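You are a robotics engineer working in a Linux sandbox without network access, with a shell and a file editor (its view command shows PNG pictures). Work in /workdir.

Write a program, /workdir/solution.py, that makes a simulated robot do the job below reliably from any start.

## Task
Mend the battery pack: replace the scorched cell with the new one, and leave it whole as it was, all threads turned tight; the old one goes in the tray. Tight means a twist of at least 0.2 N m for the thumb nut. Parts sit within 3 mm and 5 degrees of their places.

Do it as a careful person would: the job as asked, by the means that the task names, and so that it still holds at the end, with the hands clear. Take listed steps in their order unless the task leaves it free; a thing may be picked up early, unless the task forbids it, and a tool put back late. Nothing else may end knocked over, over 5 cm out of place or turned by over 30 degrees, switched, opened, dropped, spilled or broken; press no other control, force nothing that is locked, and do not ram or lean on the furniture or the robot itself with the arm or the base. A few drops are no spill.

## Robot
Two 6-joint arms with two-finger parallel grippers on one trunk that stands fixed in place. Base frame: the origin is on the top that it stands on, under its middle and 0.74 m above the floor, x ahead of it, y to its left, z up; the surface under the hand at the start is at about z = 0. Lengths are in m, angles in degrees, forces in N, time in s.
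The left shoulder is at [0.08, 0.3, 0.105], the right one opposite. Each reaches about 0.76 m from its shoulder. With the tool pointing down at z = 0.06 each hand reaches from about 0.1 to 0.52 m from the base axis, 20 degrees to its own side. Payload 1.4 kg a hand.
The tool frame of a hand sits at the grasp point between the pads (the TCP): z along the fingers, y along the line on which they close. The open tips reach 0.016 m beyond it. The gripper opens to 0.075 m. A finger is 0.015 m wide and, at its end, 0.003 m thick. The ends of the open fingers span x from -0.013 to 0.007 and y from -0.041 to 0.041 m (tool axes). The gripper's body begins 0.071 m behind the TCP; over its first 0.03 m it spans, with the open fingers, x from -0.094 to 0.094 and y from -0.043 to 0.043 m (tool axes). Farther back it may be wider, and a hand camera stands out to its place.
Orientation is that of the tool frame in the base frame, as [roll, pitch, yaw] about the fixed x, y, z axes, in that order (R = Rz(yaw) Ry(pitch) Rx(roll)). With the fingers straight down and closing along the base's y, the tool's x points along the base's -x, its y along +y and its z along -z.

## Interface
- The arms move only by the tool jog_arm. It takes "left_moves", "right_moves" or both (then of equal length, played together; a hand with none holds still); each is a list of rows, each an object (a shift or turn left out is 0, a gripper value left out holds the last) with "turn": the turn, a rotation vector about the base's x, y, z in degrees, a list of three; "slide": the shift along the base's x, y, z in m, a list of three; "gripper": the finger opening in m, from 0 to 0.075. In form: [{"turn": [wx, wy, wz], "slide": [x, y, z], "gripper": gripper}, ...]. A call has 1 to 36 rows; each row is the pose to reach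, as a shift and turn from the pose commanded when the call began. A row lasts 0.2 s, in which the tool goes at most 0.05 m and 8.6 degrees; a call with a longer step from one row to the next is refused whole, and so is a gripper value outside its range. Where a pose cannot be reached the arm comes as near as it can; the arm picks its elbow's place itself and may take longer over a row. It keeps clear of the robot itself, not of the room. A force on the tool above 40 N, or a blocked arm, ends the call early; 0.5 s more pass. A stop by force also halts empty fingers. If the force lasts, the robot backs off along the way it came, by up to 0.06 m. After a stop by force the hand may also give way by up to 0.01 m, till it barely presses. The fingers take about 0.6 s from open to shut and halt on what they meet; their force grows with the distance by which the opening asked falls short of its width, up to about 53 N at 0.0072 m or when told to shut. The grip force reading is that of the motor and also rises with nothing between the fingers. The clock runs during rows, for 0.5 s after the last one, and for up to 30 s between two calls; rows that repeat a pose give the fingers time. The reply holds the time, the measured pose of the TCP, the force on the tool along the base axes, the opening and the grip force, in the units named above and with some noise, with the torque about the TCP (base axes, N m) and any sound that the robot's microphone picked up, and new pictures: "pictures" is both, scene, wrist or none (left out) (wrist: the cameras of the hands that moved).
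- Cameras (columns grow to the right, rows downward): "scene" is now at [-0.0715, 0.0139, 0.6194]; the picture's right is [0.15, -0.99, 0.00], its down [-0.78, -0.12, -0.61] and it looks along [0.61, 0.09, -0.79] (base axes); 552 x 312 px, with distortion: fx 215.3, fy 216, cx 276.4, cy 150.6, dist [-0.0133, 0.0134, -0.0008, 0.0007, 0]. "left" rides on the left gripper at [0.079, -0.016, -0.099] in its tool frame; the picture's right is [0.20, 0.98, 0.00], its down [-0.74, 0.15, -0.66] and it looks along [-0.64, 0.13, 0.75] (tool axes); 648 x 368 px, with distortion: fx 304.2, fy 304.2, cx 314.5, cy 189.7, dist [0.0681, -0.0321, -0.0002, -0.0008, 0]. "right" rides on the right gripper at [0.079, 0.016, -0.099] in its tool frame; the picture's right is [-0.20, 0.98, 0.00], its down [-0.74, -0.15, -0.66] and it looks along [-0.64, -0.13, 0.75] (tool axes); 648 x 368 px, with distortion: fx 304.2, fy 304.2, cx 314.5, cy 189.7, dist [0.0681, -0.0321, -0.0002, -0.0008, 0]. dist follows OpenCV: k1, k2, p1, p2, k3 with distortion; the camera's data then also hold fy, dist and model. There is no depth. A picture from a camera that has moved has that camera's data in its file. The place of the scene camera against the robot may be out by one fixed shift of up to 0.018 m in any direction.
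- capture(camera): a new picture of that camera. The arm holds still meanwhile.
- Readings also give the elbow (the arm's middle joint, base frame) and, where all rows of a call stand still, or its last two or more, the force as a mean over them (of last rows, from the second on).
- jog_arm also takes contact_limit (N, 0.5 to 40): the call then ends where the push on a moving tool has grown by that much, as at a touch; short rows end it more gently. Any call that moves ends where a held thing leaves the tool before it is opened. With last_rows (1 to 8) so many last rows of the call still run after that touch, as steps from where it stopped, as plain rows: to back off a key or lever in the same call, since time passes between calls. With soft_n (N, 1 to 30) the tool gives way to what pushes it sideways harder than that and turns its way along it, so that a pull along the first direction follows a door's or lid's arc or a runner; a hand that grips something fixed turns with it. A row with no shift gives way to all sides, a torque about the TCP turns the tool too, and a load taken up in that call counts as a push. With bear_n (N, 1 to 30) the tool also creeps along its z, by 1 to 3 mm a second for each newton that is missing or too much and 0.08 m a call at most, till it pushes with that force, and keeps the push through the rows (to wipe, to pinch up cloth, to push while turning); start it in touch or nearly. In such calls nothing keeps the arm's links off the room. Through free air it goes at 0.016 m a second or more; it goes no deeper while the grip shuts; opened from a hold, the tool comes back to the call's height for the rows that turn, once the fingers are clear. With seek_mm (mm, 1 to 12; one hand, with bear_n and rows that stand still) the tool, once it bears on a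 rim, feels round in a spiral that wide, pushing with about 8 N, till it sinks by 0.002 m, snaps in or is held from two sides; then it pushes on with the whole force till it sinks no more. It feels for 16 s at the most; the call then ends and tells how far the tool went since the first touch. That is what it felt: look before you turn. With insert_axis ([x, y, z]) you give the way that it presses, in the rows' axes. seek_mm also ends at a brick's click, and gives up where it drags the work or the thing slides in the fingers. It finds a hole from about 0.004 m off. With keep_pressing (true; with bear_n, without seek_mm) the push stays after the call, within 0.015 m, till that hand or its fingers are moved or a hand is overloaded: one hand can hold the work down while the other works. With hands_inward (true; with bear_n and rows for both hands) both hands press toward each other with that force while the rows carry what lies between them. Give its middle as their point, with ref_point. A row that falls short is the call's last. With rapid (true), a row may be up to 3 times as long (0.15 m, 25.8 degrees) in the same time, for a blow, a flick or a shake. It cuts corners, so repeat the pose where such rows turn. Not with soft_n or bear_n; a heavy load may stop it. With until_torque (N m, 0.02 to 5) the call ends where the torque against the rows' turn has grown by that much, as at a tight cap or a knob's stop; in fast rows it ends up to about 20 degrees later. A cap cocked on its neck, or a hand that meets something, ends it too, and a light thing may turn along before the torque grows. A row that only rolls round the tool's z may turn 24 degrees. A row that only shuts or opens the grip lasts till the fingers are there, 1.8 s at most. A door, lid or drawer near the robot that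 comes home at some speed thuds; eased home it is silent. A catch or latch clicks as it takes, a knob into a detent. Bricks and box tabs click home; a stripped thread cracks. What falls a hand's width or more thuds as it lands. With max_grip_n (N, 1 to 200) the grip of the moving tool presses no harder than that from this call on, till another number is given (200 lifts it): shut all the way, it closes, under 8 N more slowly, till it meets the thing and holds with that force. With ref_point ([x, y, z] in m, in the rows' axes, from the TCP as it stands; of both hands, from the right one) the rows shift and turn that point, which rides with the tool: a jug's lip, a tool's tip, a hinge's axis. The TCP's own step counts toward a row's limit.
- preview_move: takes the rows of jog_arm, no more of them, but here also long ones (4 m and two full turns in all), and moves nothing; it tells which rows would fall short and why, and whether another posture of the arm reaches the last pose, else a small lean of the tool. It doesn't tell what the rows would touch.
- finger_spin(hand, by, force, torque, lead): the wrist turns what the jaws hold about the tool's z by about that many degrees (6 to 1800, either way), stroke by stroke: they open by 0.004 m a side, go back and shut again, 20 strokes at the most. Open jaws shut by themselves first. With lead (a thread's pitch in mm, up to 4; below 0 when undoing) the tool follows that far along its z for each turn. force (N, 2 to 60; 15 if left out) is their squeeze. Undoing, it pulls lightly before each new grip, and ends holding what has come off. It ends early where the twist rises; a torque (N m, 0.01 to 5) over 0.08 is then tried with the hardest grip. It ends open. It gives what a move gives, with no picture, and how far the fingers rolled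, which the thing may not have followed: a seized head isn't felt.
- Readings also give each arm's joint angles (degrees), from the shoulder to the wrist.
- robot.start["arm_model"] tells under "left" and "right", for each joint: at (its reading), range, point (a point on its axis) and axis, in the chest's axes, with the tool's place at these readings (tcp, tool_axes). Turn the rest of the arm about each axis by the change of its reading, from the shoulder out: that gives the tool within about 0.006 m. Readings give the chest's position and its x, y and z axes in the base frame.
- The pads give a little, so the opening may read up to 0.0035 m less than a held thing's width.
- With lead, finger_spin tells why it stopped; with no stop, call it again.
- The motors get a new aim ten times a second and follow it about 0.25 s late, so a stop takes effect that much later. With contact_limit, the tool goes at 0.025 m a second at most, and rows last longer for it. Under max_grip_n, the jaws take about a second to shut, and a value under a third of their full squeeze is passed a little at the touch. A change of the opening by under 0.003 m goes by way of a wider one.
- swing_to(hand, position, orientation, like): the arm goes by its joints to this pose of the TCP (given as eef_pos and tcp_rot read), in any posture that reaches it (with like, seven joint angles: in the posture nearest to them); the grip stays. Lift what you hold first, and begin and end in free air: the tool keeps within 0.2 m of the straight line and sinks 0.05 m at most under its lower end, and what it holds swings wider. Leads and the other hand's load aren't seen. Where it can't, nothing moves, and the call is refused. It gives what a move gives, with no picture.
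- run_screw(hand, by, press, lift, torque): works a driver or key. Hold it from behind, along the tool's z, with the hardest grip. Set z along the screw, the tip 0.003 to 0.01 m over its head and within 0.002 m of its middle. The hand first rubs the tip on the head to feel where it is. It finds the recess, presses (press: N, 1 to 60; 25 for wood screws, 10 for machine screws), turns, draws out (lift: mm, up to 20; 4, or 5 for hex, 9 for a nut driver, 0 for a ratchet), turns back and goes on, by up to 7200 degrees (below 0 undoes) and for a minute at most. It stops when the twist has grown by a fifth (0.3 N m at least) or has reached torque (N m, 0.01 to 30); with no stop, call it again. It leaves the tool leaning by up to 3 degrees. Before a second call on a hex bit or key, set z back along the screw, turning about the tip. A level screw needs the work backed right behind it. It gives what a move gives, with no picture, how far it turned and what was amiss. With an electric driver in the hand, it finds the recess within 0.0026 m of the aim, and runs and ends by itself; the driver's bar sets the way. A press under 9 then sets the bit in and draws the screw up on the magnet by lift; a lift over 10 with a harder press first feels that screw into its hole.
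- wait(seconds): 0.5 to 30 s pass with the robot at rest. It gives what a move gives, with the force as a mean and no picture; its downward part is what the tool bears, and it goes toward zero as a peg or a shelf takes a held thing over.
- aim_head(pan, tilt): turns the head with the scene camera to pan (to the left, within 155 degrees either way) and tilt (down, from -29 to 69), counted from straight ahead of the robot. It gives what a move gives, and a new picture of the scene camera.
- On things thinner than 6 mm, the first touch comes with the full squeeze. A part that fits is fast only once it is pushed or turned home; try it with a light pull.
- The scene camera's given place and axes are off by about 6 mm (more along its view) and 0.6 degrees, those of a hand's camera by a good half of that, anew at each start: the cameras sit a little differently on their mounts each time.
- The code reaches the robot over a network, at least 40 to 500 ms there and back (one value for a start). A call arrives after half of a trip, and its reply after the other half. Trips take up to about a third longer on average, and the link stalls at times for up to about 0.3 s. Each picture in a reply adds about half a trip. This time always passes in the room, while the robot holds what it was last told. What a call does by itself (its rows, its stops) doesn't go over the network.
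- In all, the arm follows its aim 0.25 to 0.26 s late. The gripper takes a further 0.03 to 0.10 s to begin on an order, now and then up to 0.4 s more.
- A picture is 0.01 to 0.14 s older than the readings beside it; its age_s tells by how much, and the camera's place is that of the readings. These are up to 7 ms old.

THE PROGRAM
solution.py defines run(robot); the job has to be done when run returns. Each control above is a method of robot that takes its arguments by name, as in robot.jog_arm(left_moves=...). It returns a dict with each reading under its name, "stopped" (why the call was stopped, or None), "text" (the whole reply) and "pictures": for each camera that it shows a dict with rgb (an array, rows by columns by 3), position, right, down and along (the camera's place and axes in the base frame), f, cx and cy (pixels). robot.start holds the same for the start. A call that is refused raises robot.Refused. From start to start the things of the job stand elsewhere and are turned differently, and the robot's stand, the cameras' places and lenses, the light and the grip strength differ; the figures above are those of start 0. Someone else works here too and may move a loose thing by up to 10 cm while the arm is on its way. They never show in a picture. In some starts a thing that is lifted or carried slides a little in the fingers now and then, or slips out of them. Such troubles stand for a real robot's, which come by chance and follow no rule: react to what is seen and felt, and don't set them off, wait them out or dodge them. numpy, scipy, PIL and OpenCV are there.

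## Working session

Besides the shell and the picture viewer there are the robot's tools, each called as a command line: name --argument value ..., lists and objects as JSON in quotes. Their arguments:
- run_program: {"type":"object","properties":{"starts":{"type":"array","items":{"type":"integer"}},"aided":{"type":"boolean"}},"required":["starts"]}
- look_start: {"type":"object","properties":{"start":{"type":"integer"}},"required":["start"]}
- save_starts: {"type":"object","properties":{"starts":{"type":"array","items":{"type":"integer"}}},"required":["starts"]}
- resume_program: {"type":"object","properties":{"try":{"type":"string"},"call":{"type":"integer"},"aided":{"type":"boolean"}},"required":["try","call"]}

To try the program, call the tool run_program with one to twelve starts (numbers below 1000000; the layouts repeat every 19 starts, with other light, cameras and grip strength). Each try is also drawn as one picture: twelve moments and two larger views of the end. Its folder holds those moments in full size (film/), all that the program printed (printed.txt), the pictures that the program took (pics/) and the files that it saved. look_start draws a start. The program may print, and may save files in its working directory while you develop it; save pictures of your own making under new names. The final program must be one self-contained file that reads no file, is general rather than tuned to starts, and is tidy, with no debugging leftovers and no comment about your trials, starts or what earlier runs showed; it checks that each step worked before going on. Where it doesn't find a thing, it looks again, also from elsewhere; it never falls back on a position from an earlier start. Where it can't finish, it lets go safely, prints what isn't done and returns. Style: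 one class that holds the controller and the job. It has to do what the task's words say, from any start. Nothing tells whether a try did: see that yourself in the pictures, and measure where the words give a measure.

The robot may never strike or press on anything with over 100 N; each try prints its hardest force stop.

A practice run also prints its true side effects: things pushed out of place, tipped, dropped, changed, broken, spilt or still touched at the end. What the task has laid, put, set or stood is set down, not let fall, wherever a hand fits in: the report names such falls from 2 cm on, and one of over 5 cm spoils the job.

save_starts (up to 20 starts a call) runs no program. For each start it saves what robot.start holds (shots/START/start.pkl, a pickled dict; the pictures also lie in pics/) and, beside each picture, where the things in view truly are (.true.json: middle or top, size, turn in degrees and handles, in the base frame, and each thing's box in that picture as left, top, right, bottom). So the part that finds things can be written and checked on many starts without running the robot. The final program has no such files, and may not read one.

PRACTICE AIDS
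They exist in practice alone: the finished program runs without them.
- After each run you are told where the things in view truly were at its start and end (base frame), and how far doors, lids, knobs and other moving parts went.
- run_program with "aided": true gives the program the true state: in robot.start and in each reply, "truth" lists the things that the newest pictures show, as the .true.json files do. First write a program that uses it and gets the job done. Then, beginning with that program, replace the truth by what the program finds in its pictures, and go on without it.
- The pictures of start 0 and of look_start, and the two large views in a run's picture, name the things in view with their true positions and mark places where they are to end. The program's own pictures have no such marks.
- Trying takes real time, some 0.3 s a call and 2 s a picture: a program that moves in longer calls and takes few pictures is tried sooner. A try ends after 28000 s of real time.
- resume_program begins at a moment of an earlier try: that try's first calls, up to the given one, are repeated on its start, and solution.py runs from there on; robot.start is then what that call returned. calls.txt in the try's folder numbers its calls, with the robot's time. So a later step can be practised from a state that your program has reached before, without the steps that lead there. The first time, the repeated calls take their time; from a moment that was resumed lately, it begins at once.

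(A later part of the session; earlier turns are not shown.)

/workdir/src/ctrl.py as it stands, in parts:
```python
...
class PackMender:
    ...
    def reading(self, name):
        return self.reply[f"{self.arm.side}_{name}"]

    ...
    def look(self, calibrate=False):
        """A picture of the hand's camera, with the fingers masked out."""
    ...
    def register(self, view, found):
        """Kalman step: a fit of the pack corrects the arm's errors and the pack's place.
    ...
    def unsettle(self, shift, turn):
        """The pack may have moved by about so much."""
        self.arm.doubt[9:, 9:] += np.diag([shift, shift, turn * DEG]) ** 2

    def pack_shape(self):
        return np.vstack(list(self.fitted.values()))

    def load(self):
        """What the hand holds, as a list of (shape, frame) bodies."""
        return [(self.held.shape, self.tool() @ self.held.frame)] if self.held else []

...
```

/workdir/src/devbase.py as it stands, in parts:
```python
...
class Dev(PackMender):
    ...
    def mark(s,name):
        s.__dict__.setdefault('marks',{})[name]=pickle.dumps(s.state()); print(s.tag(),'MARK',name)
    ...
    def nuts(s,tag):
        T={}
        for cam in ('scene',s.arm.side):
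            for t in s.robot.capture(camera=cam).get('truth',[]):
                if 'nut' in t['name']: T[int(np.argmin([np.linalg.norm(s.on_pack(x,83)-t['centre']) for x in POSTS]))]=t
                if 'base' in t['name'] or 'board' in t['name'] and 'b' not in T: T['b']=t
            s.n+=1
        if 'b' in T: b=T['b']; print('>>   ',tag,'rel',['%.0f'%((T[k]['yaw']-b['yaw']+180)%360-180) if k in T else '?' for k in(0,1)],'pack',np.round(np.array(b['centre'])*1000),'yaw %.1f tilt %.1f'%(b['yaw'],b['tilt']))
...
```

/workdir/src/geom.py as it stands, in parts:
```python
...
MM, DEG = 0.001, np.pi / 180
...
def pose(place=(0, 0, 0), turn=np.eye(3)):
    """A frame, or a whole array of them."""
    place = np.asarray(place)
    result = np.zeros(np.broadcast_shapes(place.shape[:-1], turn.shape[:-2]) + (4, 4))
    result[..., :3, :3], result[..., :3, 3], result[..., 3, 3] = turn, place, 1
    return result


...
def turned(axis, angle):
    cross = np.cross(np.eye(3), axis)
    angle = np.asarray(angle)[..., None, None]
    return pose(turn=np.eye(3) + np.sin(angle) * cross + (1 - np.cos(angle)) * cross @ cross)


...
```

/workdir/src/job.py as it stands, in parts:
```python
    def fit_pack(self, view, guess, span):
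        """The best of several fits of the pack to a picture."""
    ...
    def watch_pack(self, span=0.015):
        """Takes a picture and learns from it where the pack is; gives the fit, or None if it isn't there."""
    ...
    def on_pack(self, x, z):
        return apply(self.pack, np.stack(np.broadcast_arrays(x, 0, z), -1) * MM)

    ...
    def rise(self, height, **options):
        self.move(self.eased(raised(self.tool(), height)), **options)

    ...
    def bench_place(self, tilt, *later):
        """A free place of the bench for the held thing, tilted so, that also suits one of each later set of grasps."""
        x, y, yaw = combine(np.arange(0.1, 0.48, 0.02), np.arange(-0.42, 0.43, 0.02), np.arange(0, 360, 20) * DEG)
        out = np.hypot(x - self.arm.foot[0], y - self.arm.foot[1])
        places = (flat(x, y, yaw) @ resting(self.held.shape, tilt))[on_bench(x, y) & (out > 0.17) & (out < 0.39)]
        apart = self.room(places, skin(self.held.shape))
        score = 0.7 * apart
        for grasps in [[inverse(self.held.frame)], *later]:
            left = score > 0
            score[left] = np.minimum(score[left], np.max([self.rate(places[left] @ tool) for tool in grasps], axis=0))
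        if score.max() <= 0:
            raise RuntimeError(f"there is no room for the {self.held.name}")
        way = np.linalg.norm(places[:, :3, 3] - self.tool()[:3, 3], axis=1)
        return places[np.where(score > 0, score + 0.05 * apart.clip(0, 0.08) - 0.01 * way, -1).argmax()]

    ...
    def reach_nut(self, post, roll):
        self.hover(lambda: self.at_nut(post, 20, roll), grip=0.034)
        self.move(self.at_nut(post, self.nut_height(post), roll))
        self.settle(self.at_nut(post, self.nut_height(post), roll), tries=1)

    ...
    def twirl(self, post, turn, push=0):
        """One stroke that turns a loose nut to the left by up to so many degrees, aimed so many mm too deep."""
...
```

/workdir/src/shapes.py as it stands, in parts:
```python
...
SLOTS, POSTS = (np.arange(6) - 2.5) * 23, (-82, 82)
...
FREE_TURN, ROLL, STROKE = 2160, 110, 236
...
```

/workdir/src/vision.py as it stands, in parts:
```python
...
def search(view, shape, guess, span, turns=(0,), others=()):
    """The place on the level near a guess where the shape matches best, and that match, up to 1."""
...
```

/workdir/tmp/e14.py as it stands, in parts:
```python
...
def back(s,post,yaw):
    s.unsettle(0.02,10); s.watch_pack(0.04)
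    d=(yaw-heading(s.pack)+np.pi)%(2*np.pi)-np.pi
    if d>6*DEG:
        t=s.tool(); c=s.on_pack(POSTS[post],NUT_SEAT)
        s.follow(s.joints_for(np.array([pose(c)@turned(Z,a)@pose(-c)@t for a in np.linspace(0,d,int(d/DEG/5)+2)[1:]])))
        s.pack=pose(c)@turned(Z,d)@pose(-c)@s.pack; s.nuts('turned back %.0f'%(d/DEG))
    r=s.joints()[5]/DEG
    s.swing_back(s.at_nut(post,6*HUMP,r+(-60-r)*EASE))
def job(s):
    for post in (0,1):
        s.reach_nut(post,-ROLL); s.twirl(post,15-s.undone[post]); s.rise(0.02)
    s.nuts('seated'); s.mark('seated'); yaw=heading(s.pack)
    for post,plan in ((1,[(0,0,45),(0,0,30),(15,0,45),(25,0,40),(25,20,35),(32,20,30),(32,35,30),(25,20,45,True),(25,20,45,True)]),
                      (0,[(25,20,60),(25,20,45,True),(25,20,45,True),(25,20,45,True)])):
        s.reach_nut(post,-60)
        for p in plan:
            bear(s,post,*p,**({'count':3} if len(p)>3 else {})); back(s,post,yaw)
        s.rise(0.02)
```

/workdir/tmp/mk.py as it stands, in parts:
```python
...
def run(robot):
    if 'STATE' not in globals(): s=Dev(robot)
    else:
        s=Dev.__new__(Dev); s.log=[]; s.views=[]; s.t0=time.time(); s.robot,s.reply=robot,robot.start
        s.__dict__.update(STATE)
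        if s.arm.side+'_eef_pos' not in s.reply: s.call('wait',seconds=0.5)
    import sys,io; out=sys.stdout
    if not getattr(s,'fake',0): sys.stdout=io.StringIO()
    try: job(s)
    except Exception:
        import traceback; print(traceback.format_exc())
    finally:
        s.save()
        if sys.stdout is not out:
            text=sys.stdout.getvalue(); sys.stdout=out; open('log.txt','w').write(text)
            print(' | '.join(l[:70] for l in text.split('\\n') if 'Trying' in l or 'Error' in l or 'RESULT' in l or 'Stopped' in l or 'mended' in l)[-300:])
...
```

```bash
cd /workdir; python3 - <<'E'
s=open('tmp/e14.py').read()
s=s.replace("""    s.unsettle(0.02,10); s.watch_pack(0.04)
""","""    v=s.look(); c=s.on_pack(POSTS[post],0)
    sc=[search(v,s.pack_shape(),pose(c)@turned(Z,a*DEG)@pose(-c)@s.pack,0.006) for a in range(5,-61,-5)]
    print('>> scores',np.round([x[1] for x in sc],2))
    s.pack=max(sc,key=lambda x:x[1])[0]; s.unsettle(0.005,4); f=s.fit_pack(v,s.pack,0.015)
    if f.support>0.6: s.register(v,f)
""")
s=s.replace("""    for post in (0,1):
        s.reach_nut(post,-ROLL); s.twirl(post,15-s.undone[post]); s.rise(0.02)
    s.nuts('seated'); s.mark('seated'); yaw""","    yaw").replace("[(0,0,45),(0,0,30),(15,0,45)","[(0,0,70),(15,0,45)")
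open('tmp/e14.py','w').write(s)
E
python3 tmp/mk.py tmp/e14.py runs/025_start16 seated
```

```text
resume at call 40
```

resume_program --try "025_start16" --call 40 --aided true

```text
start 16: the program ran to its end; ended at 429 s after 158 calls; force stops 4, the hardest at 40 N; side effects: none; picture: runs/026_start16/film.png
truly, at the start (base frame, m): pack base middle [0.293, -0.233, 0.047], turned -94.0 degrees; cell middle [0.297, -0.176, 0.038], turned -94.0 degrees; cell middle [0.295, -0.199, 0.038], turned -94.0 degrees; cell middle [0.294, -0.222, 0.038], turned -94.0 degrees; cell middle [0.427, -0.178, 0.033], turned 152.0 degrees; cell middle [0.291, -0.268, 0.038], turned -94.0 degrees; cell middle [0.289, -0.291, 0.038], turned -94.0 degrees; cell spacer middle [0.293, -0.233, 0.067], turned -94.0 degrees; contact board middle [0.293, -0.233, 0.081], turned -94.0 degrees; thumb nut middle [0.299, -0.151, 0.083], turned -94.0 degrees; thumb nut middle [0.288, -0.315, 0.083], turned -94.0 degrees; scorched cell middle [0.292, -0.245, 0.038], turned -94.0 degrees; pack scrap top [0.339, 0.057, 0.004], turned -45.0 degrees; tray middle [0.339, 0.057, 0.018], turned -45.0 degrees; cell holder middle [0.205, 0.007, 0.012], turned -45.0 degrees; leaflet middle [0.703, -0.17, 0.133], turned -53.0 degrees
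truly, at the end (base frame, m): pack base middle [0.302, -0.236, 0.047], turned -97.0 degrees; cell middle [0.309, -0.179, 0.038], turned -97.0 degrees; cell middle [0.306, -0.202, 0.038], turned -97.0 degrees; cell middle [0.304, -0.225, 0.038], turned -97.0 degrees; cell middle [0.427, -0.178, 0.033], turned 152.0 degrees; cell middle [0.298, -0.27, 0.038], turned -97.0 degrees; cell middle [0.295, -0.293, 0.038], turned -97.0 degrees; cell spacer middle [0.302, -0.236, 0.067], turned -97.0 degrees; contact board middle [0.302, -0.236, 0.081], turned -97.0 degrees; thumb nut middle [0.312, -0.155, 0.083], turned -155.0 degrees; thumb nut middle [0.292, -0.318, 0.083], turned 162.0 degrees; scorched cell middle [0.301, -0.248, 0.038], turned -97.0 degrees; pack scrap top [0.339, 0.057, 0.004], turned -45.0 degrees; tray middle [0.339, 0.057, 0.018], turned -45.0 degrees; cell holder middle [0.205, 0.007, 0.012], turned -45.0 degrees; leaflet middle [0.703, -0.17, 0.133], turned -53.0 degrees
```

```bash
cd /workdir; grep -E "^>>|^plan|Error|!!|MARK" runs/026_start16/log.txt | cut -c1-200
```

```text
>> F0 in0 sweep70 rapid0 ok1 z 99.0 99.1 99.2 F 0.4 -0.2 T [0.12, -0.07, 0.13] tilt [-0.1  0. ] gap 0.0237 0.0237
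>>    after rel ['13', '-42'] pack [ 331. -243.   47.] yaw -123.0 tilt 0.0
>> scores [0.15 0.14 0.16 0.2  0.31 0.27 0.56 0.79 0.3  0.33 0.25 0.22 0.26 0.25]
>>    turned back 29 rel ['13', '-41'] pack [ 295. -232.   47.] yaw -97.0 tilt 0.0
>> F15 in0 sweep45 rapid0 ok1 z 99.7 98.1 98.1 F 13.3 15.7 T [0.22, 0.33, 0.31] tilt [0.3 0.3] gap 0.0238 0.0238
>>    after rel ['13', '-85'] pack [ 303. -233.   47.] yaw -103.0 tilt 0.0
>> scores [0.31 0.35 0.77 0.55 0.37 0.31 0.31 0.25 0.31 0.23 0.26 0.23 0.22 0.18]
>>    turned back 8 rel ['13', '-85'] pack [ 294. -232.   47.] yaw -97.0 tilt 0.0
>> F25 in0 sweep40 rapid0 ok1 z 99.3 95.3 92.3 F 21.7 20.2 T [0.12, 0.3, 0.2] tilt [0.2 0.5] gap 0.023 0.0234
>>    after rel ['13', '-93'] pack [ 338. -248.   47.] yaw -130.0 tilt 0.0
>> scores [0.06 0.09 0.11 0.13 0.18 0.2  0.28 0.46 0.5  0.44 0.37 0.29 0.24 0.21]
>>    turned back 36 rel ['13', '-93'] pack [ 294. -233.   47.] yaw -97.0 tilt 0.0
>> F25 in20 sweep35 rapid0 ok1 z 97.7 94.8 93.2 F 18.7 18.7 T [0.24, 0.46, 0.38] tilt [-0.3  0. ] gap 0.0234 0.0233
>>    after rel ['13', '-98'] pack [ 327. -250.   47.] yaw -124.0 tilt 0.0
>> scores [0.08 0.1  0.13 0.15 0.23 0.3  0.47 0.51 0.39 0.37 0.27 0.26 0.24 0.21]
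>>    turned back 30 rel ['13', '-98'] pack [ 295. -236.   47.] yaw -97.0 tilt 0.0
   !! 99 stopped in row 7 (right hand): the force on the tool passed its limit at 40 N (the readings are from after the stop); the commanded pose is now the measured one ['stops so far: 1, the hardest
   !! 100 stopped in row 4 (right hand): the force on the tool passed its limit at 40 N (the readings are from after the stop); the commanded pose is now the measured one ['stops so far: 2, the hardes
>> F32 in20 sweep30 rapid0 ok0 z 99.3 97.3 96.2 F 3.8 3.2 T [-0.07, -0.09, -0.06] tilt [-0.8  0.5] gap 0.0238 0.0234
>>    after rel ['13', '-98'] pack [ 296. -236.   47.] yaw -97.0 tilt 0.0
>> scores [0.39 0.55 0.5  0.41 0.34 0.27 0.27 0.28 0.26 0.26 0.25 0.18 0.14 0.16]
   !! 104 None ['stops so far: 2, the hardest at 40 N']
   !! 106 None ['stops so far: 2, the hardest at 40 N']
   !! 107 None ['stops so far: 2, the hardest at 40 N']
   !! 108 None ['stops so far: 2, the hardest at 40 N']
   !! 109 None ['stops so far: 2, the hardest at 40 N']
>> F32 in35 sweep30 rapid0 ok1 z 98.3 93.3 94.8 F 24.9 24.0 T [0.29, 0.53, 0.19] tilt [-0.6  0.7] gap 0.0236 0.0237
   !! 110 None ['stops so far: 2, the hardest at 40 N']
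>>    after rel ['13', '-99'] pack [ 333. -256.   47.] yaw -126.0 tilt 1.0
>> scores [0.09 0.1  0.11 0.17 0.2  0.33 0.39 0.54 0.48 0.42 0.38 0.23 0.2  0.25]
   !! 114 None ['stops so far: 2, the hardest at 40 N']
>>    turned back 32 rel ['13', '-98'] pack [ 295. -241.   47.] yaw -96.0 tilt 0.0
   !! 117 None ['stops so far: 2, the hardest at 40 N']
   !! 119 None ['stops so far: 2, the hardest at 40 N']
   !! 120 None ['stops so far: 2, the hardest at 40 N']
   !! 121 None ['stops so far: 2, the hardest at 40 N']
   !! 122 None ['stops so far: 2, the hardest at 40 N']
>> F25 in20 sweep45 rapid1 ok1 z 100.1 97.2 94.6 F 18.7 19.7 T [0.32, 0.39, 0.31] tilt [-0.3  0.5] gap 0.0234 0.0235
   !! 123 None ['stops so far: 2, the hardest at 40 N']
>>    after rel ['13', '-101'] pack [ 341. -269.   47.] yaw -135.0 tilt 0.0
>> scores [0.08 0.08 0.12 0.14 0.17 0.17 0.22 0.31 0.38 0.61 0.44 0.35 0.33 0.26]
   !! 127 None ['stops so far: 2, the hardest at 40 N']
>>    turned back 40 rel ['13', '-100'] pack [ 297. -246.   47.] yaw -97.0 tilt 0.0
   !! 130 None ['stops so far: 2, the hardest at 40 N']
   !! 132 None ['stops so far: 2, the hardest at 40 N']
   !! 133 None ['stops so far: 2, the hardest at 40 N']
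   !! 134 stopped in row 6 (right hand): the force on the tool passed its limit at 40 N (the readings are from after the stop); the commanded pose is now the measured one ['stops so far: 3, the hardes
   !! 135 stopped in row 4 (right hand): the force on the tool passed its limit at 40 N (the readings are from after the stop); the commanded pose is now the measured one ['stops so far: 4, the hardes
>> F25 in20 sweep45 rapid1 ok0 z 105.3 105.4 105.5 F 5.3 4.1 T [-0.02, 0.09, -0.12] tilt [-0.  0.] gap 0.0046 0.0045
>>    after rel ['14', '-100'] pack [ 299. -247.   47.] yaw -98.0 tilt 0.0
>> scores [0.37 0.79 0.5  0.37 0.32 0.31 0.3  0.29 0.29 0.23 0.2  0.25 0.21 0.13]
   !! 139 None ['stops so far: 4, the hardest at 40 N']
   !! 141 None ['stops so far: 4, the hardest at 40 N']
   !! 142 None ['stops so far: 4, the hardest at 40 N']
   !! 144 None ['stops so far: 4, the hardest at 40 N']
   !! 145 None ['stops so far: 4, the hardest at 40 N']
   !! 146 None ['stops so far: 4, the hardest at 40 N']
   !! 147 None ['stops so far: 4, the hardest at 40 N']
   !! 148 None ['stops so far: 4, the hardest at 40 N']
   !! 149 None ['stops so far: 4, the hardest at 40 N']
>> F25 in20 sweep60 rapid0 ok1 z 98.1 95.7 95.3 F 20.0 22.9 T [-0.33, 0.11, 0.23] tilt [0.5 0.4] gap 0.0235 0.0235
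   !! 150 None ['stops so far: 4, the hardest at 40 N']
>>    after rel ['-37', '-101'] pack [ 275. -232.   47.] yaw -115.0 tilt 0.0
>> scores [0.3  0.32 0.38 0.42 0.62 0.61 0.52 0.49 0.52 0.47 0.33 0.25 0.33 0.25]
   !! 154 None ['stops so far: 4, the hardest at 40 N']
>>    turned back 21 rel ['-37', '-100'] pack [ 297. -242.   47.] yaw -98.0 tilt 0.0
   !! 157 None ['stops so far: 4, the hardest at 40 N']
   !! 159 None ['stops so far: 4, the hardest at 40 N']
   !! 160 None ['stops so far: 4, the hardest at 40 N']
   !! 161 None ['stops so far: 4, the hardest at 40 N']
   !! 162 None ['stops so far: 4, the hardest at 40 N']
>> F25 in20 sweep45 rapid1 ok1 z 99.7 96.4 96.4 F 22.2 21.1 T [-0.36, -0.07, 0.16] tilt [0.8 0.7] gap 0.0234 0.0234
   !! 163 None ['stops so far: 4, the hardest at 40 N']
>>    after rel ['-52', '-101'] pack [ 261. -219.   47.] yaw -130.0 tilt 0.0
>> scores [0.28 0.43 0.47 0.45 0.51 0.62 0.68 0.75 0.73 0.74 0.65 0.51 0.46 0.22]
   !! 167 None ['stops so far: 4, the hardest at 40 N']
>>    turned back 35 rel ['-52', '-100'] pack [ 298. -241.   47.] yaw -98.0 tilt 0.0
   !! 170 None ['stops so far: 4, the hardest at 40 N']
   !! 172 None ['stops so far: 4, the hardest at 40 N']
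   !! 173 None ['stops so far: 4, the hardest at 40 N']
   !! 174 None ['stops so far: 4, the hardest at 40 N']
   !! 175 None ['stops so far: 4, the hardest at 40 N']
>> F25 in20 sweep45 rapid1 ok1 z 98.4 95.8 95.3 F 21.4 18.1 T [-0.4, -0.03, 0.26] tilt [0.4 0.4] gap 0.0234 0.0234
   !! 176 None ['stops so far: 4, the hardest at 40 N']
>>    after rel ['-57', '-100'] pack [ 252. -202.   47.] yaw -141.0 tilt 0.0
>> scores [0.14 0.16 0.22 0.19 0.24 0.44 0.49 0.53 0.67 0.8  0.83 0.72 0.56 0.52]
   !! 180 None ['stops so far: 4, the hardest at 40 N']
>>    turned back 46 rel ['-57', '-100'] pack [ 300. -238.   47.] yaw -98.0 tilt 0.0
   !! 183 None ['stops so far: 4, the hardest at 40 N']
   !! 185 None ['stops so far: 4, the hardest at 40 N']
   !! 186 None ['stops so far: 4, the hardest at 40 N']
   !! 187 None ['stops so far: 4, the hardest at 40 N']
   !! 188 None ['stops so far: 4, the hardest at 40 N']
>> F25 in20 sweep45 rapid1 ok1 z 96.5 93.8 93.1 F 18.1 15.8 T [-0.31, -0.1, 0.21] tilt [0.5 0.6] gap 0.0232 0.0229
   !! 189 None ['stops so far: 4, the hardest at 40 N']
>>    after rel ['-58', '-100'] pack [ 252. -197.   47.] yaw -144.0 tilt 0.0
>> scores [0.08 0.12 0.18 0.2  0.34 0.46 0.48 0.58 0.62 0.66 0.75 0.75 0.63 0.6 ]
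   !! 193 None ['stops so far: 4, the hardest at 40 N']
>>    turned back 49 rel ['-58', '-101'] pack [ 302. -236.   47.] yaw -97.0 tilt 0.0
   !! 196 None ['stops so far: 4, the hardest at 40 N']
   !! 198 None ['stops so far: 4, the hardest at 40 N']
#198 t=428 r=486 MARK end
```

```bash
cd /workdir; cp -r src tmp/src_old4
for f in geom kin model shapes vision; do diff tmp/src_old3/$f.py src/$f.py; done; diff <(sed 's/self\.arm\./self./g' src/ctrl.py) tmp/src_old3/ctrl.py | cut -c1-170; python3 - <<'E'
import pickle,glob
o=[]
for d in sorted(glob.glob('runs/019_start*')):
    L=pickle.load(open(d+'/log.pkl','rb'))['log']; o.append(max(max(r['left_grasp_force'],r['right_grasp_force']) for n,c,k,r in L))
print(o)
E
```

```text
2a3,4
> from contextlib import contextmanager
> from itertools import product
80c80
< WALL = np.array([block(0, 185, 1600, 100, 0, 900, BLACK)])
---
> WALL = np.array([block(0, 50, 1600, 100, 0, 900, BLACK)])
84c84,89
< IDLE_HAND = np.array([block(-43, 0, 104, 130, -230, 16, BLACK), block(60, 0, 104, 80, -140, -85, BLACK)])
---
> FOREARM_POINTS = np.outer([0, 0.5, 1], FOREARM)
> ARM_PARTS = {"upper arm": (np.array([rod(0, 0, 100, 0, 264, BLACK)]), 1),
>              "forearm": (np.array([block(0, 0, 100, 100, -45, 100, BLACK), block(145, 0, 290, 80, 15, 100, BLACK)]), 2),
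>              "hand": (np.array([block(-13, 0, 40, 56, -16, 16, BLACK), block(-31, 0, 78, 86, -52, -16, BLACK),
>                                 block(-42, 0, 104, 94, -104, -52, BLACK), block(55, 0, 115, 80, -135, -80, BLACK),
>                                 block(-45, 0, 84, 84, -215, -104, BLACK)]), 6)}
94a100
> TIGHT_STROKE, NUT_HOLD, TWISTS = 60, 7, (0.12, 0.3)
95a102
> HUMP = np.minimum(1, np.minimum(4 * EASE, 6 * (1 - EASE)))
22,23c22
<         self.arm, self.other = self.first_guess("left"), self.first_guess("right")
<         self.pack = self.home = self.slot = self.held = self.lost = None
---
>         self.side = self.pack = self.home = self.slot = self.held = self.lost = self.aim = None
31,35c30,35
<     def first_guess(self, side):
<         """What is known of an arm at the start: no errors yet, and the doubt about them and about the pack."""
<         foot = np.array(self.reply["chest position"]) + [0.06, 0.3 if side == "left" else -0.3, 0]
<         tool, ties = self.read_tool(side), np.eye(12)
<         ties[6:9, :6] = -levers(foot, backward(foot, tool), tool[:3, 3])[:3]
---
>     def use(self, side):
>         """Takes this arm as the working one, knowing nothing yet of its errors."""
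>         self.side, self.foot = side, self.foot_of(side)
>         self.offsets, self.play, self.shift = np.zeros(6), np.zeros(6), np.zeros(3)
>         ties = np.eye(12)
>         ties[6:9, :6] = -levers(self.foot, self.joints(), self.reading("eef_pos"))[:3]
37,49c37,42
<         return Record(side=side, foot=foot, rest=backward(foot, tool), aim=None,
<                       offsets=np.zeros(6), play=np.zeros(6), shift=np.zeros(3), doubt=ties @ np.diag(sizes ** 2) @ ties.T,
<                       mount=inverse(tool) @ camera_frame(self.reply["pictures"][side]),
<                       mount_doubt=np.diag(spread(4, 4, 4, 0.4, 0.4, 0.4) ** 2))
< 
<     @contextmanager
<     def other_arm(self):
<         """Within this, the controls drive the arm that otherwise waits."""
<         self.arm, self.other = self.other, self.arm
<         try:
<             yield
<         finally:
<             self.arm, self.other = self.other, self.arm
---
>         self.doubt = ties @ np.diag(sizes ** 2) @ ties.T
>         self.mount = inverse(self.read_tool(side)) @ camera_frame(self.robot.start["pictures"][side])
>         self.mount_doubt = np.diag(spread(4, 4, 4, 0.4, 0.4, 0.4) ** 2)
> 
>     def foot_of(self, side):
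>         return np.array(self.reply["chest position"]) + [0.06, 0.3 if side == "left" else -0.3, 0]
75,79d67
<     def bulk(self, joints):
<         """The arm's parts in a posture, as (shape, frame) bodies by name."""
<         frames = links(self.foot + self.shift, joints + self.offsets)
<         return {name: (shape, frames[link]) for name, (shape, link) in ARM_PARTS.items()}
< 
171,175c159,161
<             foot = self.things["leaflet"].frame @ inverse(LEANING)
<             behind = apply(inverse(foot) @ self.tool_at(self.rest), HULL)[:, 1].max()
<             bodies["wall"] = WALL, foot @ shifted(y=max(0.135, behind + 0.015))
<         with self.other_arm():
<             return {**bodies, **self.bulk(self.joints()), "pack": (bounds(BASE), self.pack), "stand": (STAND, np.eye(4))}
---
>             bodies["wall"] = WALL, self.things["leaflet"].frame @ inverse(LEANING)
>         return {**bodies, "pack": (bounds(BASE), self.pack), "stand": (STAND, np.eye(4)),
>                 "idle hand": (IDLE_HAND, self.read_tool("left" if self.side == "right" else "right"))}
187c173
<                        self.room(forearm, FOREARM_POINTS, ["stand", *ignore]) - 0.05)
---
>                        self.room(forearm, np.outer([0, 0.5, 1], FOREARM), ["stand"]) - 0.05)
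201c187
<         heights = (0, 0.05, 0.08, 0.11, 0.14, 0.17, 0.2, 0.26, 0.33)
---
>         heights = (0, 0.05, 0.08, 0.11, 0.14, 0.17, 0.2)
238c224
<             if number > 16 and best.room > min(at_ends - MM, 0.015):
---
>             if number > 12 and best.room > min(at_ends - MM, 0.015):
[53.9, 55.4, 59.5, 55.8, 55.6, 51.7, 52.7, 57.8, 51.7, 50.5, 51.6, 59.8]
```

```bash
cd /workdir; diff <(sed 's/self\.arm\./self./g' src/job.py) tmp/src_old3/job.py | grep -v '^<' | cut -c1-170 | head -120; cat tmp/allfake.sh; wc -l tmp/fake.py; cat tmp/ed1.py
```

```text
42,44c42,45
---
>         for side in ("left", "right"):
>             foot = self.foot_of(side)
>             frames = links(foot, backward(foot, self.read_tool(side)))
>             chain = [foot * [1, 1, 0], *(frame[:3, 3] for frame in frames[1:5]), apply(frames[6], [-0.044, 0, -0.11])]
354,356c355,356
---
>         """For each place of the pack, the hand's room while it turns the nuts."""
>         score = np.full(len(places), np.inf)
365c365
---
>         if self.work_room(self.pack[None])[0] > enough:
374c374
---
>             if self.carry_plan(place)[1] > 0.008:
506,508c506,511
---
>     def swing_back(self, post, begin, end, *before):
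>         """After any paths and openings given, lets go of a nut and turns back round it, over the terminals."""
>         height = self.nut_height(post)
>         hump = (6 - height) * np.minimum(1, np.minimum(4 * EASE, 6 * (1 - EASE)))
>         back = self.joints_for(self.at_nut(post, height + hump, begin + (end - begin) * EASE))
>         if not self.follow(*before, 0.036, back, rapid=True):
519,521c522,523
---
>         path = self.joints_for(self.at_nut(post, self.nut_height(post) - push, begin + (end - begin) * EASE))
>         self.swing_back(post, end, begin, 0.022, path)
577,676c579,606
---
>     def bear_on(self, post, twist, sweep):
>         """Turns a nut to the right, pressing the pack to the bench through it; True if it resists with that twist."""
>         joints = self.joints_for(self.at_nut(post, 0.5, np.linspace(0, sweep, 32) - ROLL))
>         spot = self.on_pack(0.75 * POSTS[post], NUT_SEAT)
>         press = -25 * np.array([levers(self.foot + self.shift, angles + self.offsets, spot)[2]
>                                 for angles in joints]) / STIFFNESS
>         share = np.linspace(0, 1, 6)[1:, None]
>         if abs(self.grip(0) + 0.0015 - 2 * NUT[0, 2]) > 0.004:
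>             raise RuntimeError(f"the fingers missed the nut {post}")
>         if not self.follow(joints[0] + share * press[0], touch=True):
>             raise RuntimeError(f"the hand was stopped at a nut ({self.reply['stopped']})")
>         resists = not self.follow((joints + press)[1:], until_torque=twist, touch=True)
>         if resists and "torque" not in self.reply["stopped"]:
>             raise RuntimeError(f"the hand was stopped at a nut ({self.reply['stopped']})")
>         if not resists:
>             self.follow(joints[-1] + (1 - share) * press[-1])
>         self.swing_back(post, self.joints()[5] / DEG, -ROLL)
>         return resists
> 
>     def tighten_nut(self, post):
>         """Runs a nut down its thread, feels it seat, and slowly turns it tight."""
>         self.reach_nut(post, -ROLL)
>         while self.undone[post] > 100:
>             self.twirl(post, 50 - self.undone[post], push=3 * (self.undone[post] > FREE_TURN - 400))
>         for twist, sweep, strokes in ((0.12, 2 * ROLL, 12), (0.26, 60, 3)):
>             if not any(self.bear_on(post, twist, sweep) for _ in range(strokes)):
>                 raise RuntimeError(f"the nut {post} doesn't get tight")
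>         self.rise(0.02)
682c612
---
>         def stretch(side):
684c614
---
>             return ((np.hypot(*(places - self.foot_of(side)).T[:2]) - 0.38).clip(0) ** 2).sum()
687c617
---
>         self.use(min(("left", "right"), key=stretch))
766c696
---
>                  ("tighten the first nut", self.tighten_nut, 0),
768,769c698
---
>                  ("tighten the second nut", self.tighten_nut, 1),
cd /workdir; mkdir -p tmp/fk
seq 0 18 | xargs -P2 -I{} sh -c 'OMP_NUM_THREADS=1 python3 tmp/fake.py {} > tmp/fk/{}.txt 2>&1'
for n in $(seq 0 18); do tail -n1 tmp/fk/$n.txt | grep -v "is mended" | sed "s/^/$n /"; awk -v n=$n '/MARK/{m=$5" "$6} /CLOSE|Trying|Error/{if ($0 !~ /xxxx/) print n,m,$0}' tmp/fk/$n.txt | cut -c1-140 | head -${1:-6}; done
49 tmp/fake.py
import re
def sub(f,old,new):
    p=f'/workdir/src/{f}.py'; s=open(p).read(); assert s.count(old)==1,(f,old,s.count(old)); open(p,'w').write(s.replace(old,new))
def method(f,name,new):
    p=f'/workdir/src/{f}.py'; s=open(p).read()
    m=re.search(r'^    def %s\(.*?(?=^    def |^    # ---|\Z)'%name,s,re.S|re.M); assert m,name
    open(p,'w').write(s[:m.start()]+(new.strip('\n')+'\n\n' if new else '')+s[m.end():])
```

```bash
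cd /workdir; cp src/devbase.py tmp/devbase4.py; cp tmp/src_old3/*.py src/; diff <(sed 's/s\.arm\./s./g' tmp/devbase4.py) src/devbase.py | cut -c1-200 | head -30; sed 's/s\.arm\./s./g' tmp/devbase4.py > src/devbase.py; sed -i 's/s\.arm\.side/s.side/' tmp/mk.py; cat tmp/fake.py; sed -n 500,530p src/job.py
```

```text
61,67c61,63
<     def tightening_plan(s,place):
<         r=super().tightening_plan(place); print('plan',r and [(w.post,int(w.lean),int(w.yaw),round(w.room*1000)) for w in r]); return r
<     def follow(s,*a,**k):
<         r=super().follow(*a,**k)
<         if k.get('until_torque',0)>0.1:
<             print('>>',s.side,'guard',k['until_torque'],'stop',not r,'T',s.reading('ft_torque'),'F',s.reading('contact_force'),'other T',s.reply[s.other.side+'_ft_torque'],'F',s.reply[s.other.side+'
<             if s.true and getattr(s,'probe',0): s.nuts('loaded')
---
>     def bear_on(s,*a):
>         r=super().bear_on(*a)
>         if s.true: s.nut('bear %s %s'%(a,r))
69,76d64
<     def nuts(s,tag):
<         T={}
<         for cam in ('scene',s.side):
<             for t in s.robot.capture(camera=cam).get('truth',[]):
<                 if 'nut' in t['name']: T[int(np.argmin([np.linalg.norm(s.on_pack(x,83)-t['centre']) for x in POSTS]))]=t
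<                 if 'base' in t['name'] or 'board' in t['name'] and 'b' not in T: T['b']=t
<             s.n+=1
<         if 'b' in T: b=T['b']; print('>>   ',tag,'rel',['%.0f'%((T[k]['yaw']-b['yaw']+180)%360-180) if k in T else '?' for k in(0,1)],'pack',np.round(np.array(b['centre'])*1000),'yaw %.1f tilt %.1f'
# kinematic stand-in: perfect arm, perfect sight; reports the least room on the way
import pickle,sys,json,glob,copy,numpy as np,time
sys.path.insert(0,'/workdir/tmp')
G={}; exec(open('/workdir/solution.py').read(),G); globals().update({k:v for k,v in G.items() if k[:2]!='__'})
from map import things
exec('def true_things'+open('/workdir/tmp/lay.py').read().split('def true_things')[1].split('if __name__')[0])
class R:
    class Refused(Exception): pass
    def __init__(s,n):
        s.start=pickle.load(open(f'/workdir/shots/{n}/start.pkl','rb')); s.r=dict(s.start); s.width=0.024
    def jog_arm(s,**k):
        for h in('left','right'):
            if h+'_moves' in k:
                m=k[h+'_moves']; assert len(m)<=36
                s.r[h+'_eef_pos']=(np.array(s.r[h+'_eef_pos'])+m[-1]['slide']).tolist()
                s.r[h+'_tcp_rot']=(Rotation.from_rotvec(m[-1]['turn'],degrees=True)*Rotation.from_euler('xyz',s.r[h+'_tcp_rot'],degrees=True)).as_euler('xyz',degrees=True).tolist()
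                for r in m:
                    if 'gripper' in r: s.r[h+'_finger_gap']=r['gripper'] or s.width
                s.r['time_s']+=0.2*len(m)+0.7
        s.r['stopped']='torque' if k.get('until_torque',0)>0.1 else None; s.r['text']=''; return dict(s.r)
    def capture(s,**k): s.r['stopped']=None; s.r['text']=''; return dict(s.r)
    def wait(s,**k): return s.capture()
n=int(sys.argv[1]); T=true_things(n); D=Dev; D.fake=1
ok=lambda f: Record(support=1.0,count=999,frame=f)
D.fit_pack=lambda s,v,*a,**k: ok(s.pack); D.save=lambda s:None; D.register=lambda s,*a:None; D.inspect=lambda s,v:None
D.look=lambda s,**k:None; D.sight=lambda s,*a,**k:True; D.scorched_slot=lambda s,v:3
def survey(s): s.surveyed={k:Record(shape=sh,frame=F,score=1) for k,(sh,F) in T.items()}
D.survey=survey; D.refine=lambda s,n:None; D.came_off=lambda s,p:True
def hold(s,name,shape,frame):
    s.robot.width=2*bounds(shape)[0,3]-0.001; PackMender.hold(s,name,shape,frame); s.robot.width=0.0245
D.hold=hold
orig=D.call
def call(s,control,**k):
    if control=='jog_arm' and s.arm.side:
        t0=s.read_tool(s.arm.side); rows=[np.zeros(6)]+[np.r_[r['slide'],np.radians(r['turn'])] for r in k[s.arm.side+'_moves']]
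        K=[nudged(t0,r) for r in rows]
        tools=np.array([nudged(a,difference(b,a)*u) for a,b in zip(K,K[1:]) for u in(.33,.67,1)])
        obs={n:(t.shape,t.frame) for n,t in s.things.items()}; obs['pack']=(s.pack_shape(),s.pack); o=s.obstacles(); obs.update({k:o[k] for k in('stand','hand','forearm','upper arm','wall')})
        fr=links(s.arm.foot,backward(s.arm.foot,tools)); P=np.array([f[:,:3,3] for f in fr[2:5]]); arm=np.concatenate([P[0]+(P[1]-P[0])*u for u in np.linspace(0,1,8)]+[P[2]])
        out=[]
        for n,(sh,F) in obs.items():
            for what,cloud,lim in (('hand',scatter(tools,HULL),0.004 if n in('pack','lid','new cell','old cell','nut 0','nut 1') else 0.025 if n in ARM_PARTS else 0.011),('held',scatter(tools@s.held.frame,outline(s.held.shape,Z,0.01)[0]) if s.held else None,0.004),('arm',arm,0.05)):
                if cloud is None or (what=='arm' and n=='stand'): continue
                d=distance(sh,apply(inverse(F),cloud)).min()
                if d<lim and (len(rows)>3) and (n not in ('pack','lid','new cell','old cell','nut 0','nut 1') and not (n=='tray' and what=='held' and 'old' in s.held.name) or sys._getframe(3).f_code.co_name=='travel'): out.append('%s-%s %.0f'%(what,n,d*1000))
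        if out: print('CLOSE #%d'%(s.n+1),s.arm.side,sys._getframe(3).f_code.co_name,out)
    return orig(s,control,**k)
D.call=call
run(R(n))

    def reach_nut(self, post, roll):
        self.hover(lambda: self.at_nut(post, 20, roll), grip=0.034)
        self.move(self.at_nut(post, self.nut_height(post), roll))
        self.settle(self.at_nut(post, self.nut_height(post), roll), tries=1)

    def swing_back(self, post, begin, end, *before):
        """After any paths and openings given, lets go of a nut and turns back round it, over the terminals."""
        height = self.nut_height(post)
        hump = (6 - height) * np.minimum(1, np.minimum(4 * EASE, 6 * (1 - EASE)))
        back = self.joints_for(self.at_nut(post, height + hump, begin + (end - begin) * EASE))
        if not self.follow(*before, 0.036, back, rapid=True):
            raise RuntimeError(f"the hand was stopped at a nut ({self.reply['stopped']})")
        self.unsettle(0.001, 0.7)
        if not (self.watch_pack() or self.watch_pack(0.04)):
            raise RuntimeError("the pack has shifted under the hand")

    def twirl(self, post, turn, push=0):
        """One stroke that turns a loose nut to the left by up to so many degrees, aimed so many mm too deep."""
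        begin = np.sign(turn) * ROLL
        end = begin - 2 * ROLL * np.clip(turn / STROKE, -1, 1)
        self.count_turn(post, begin, end)
        path = self.joints_for(self.at_nut(post, self.nut_height(post) - push, begin + (end - begin) * EASE))
        self.swing_back(post, end, begin, 0.022, path)

    def came_off(self, post):
        """Whether the pack still lies flat, rather than hanging from the nut in the fingers."""
        view, shape = self.look(), self.pack_shape()
        self.inspect(view)
        lift = difference(self.tool() @ self.held.frame, self.seat(self.held.name))[2]
        pivot = -np.sign(POSTS[post]) * BASE[0, 2]
```

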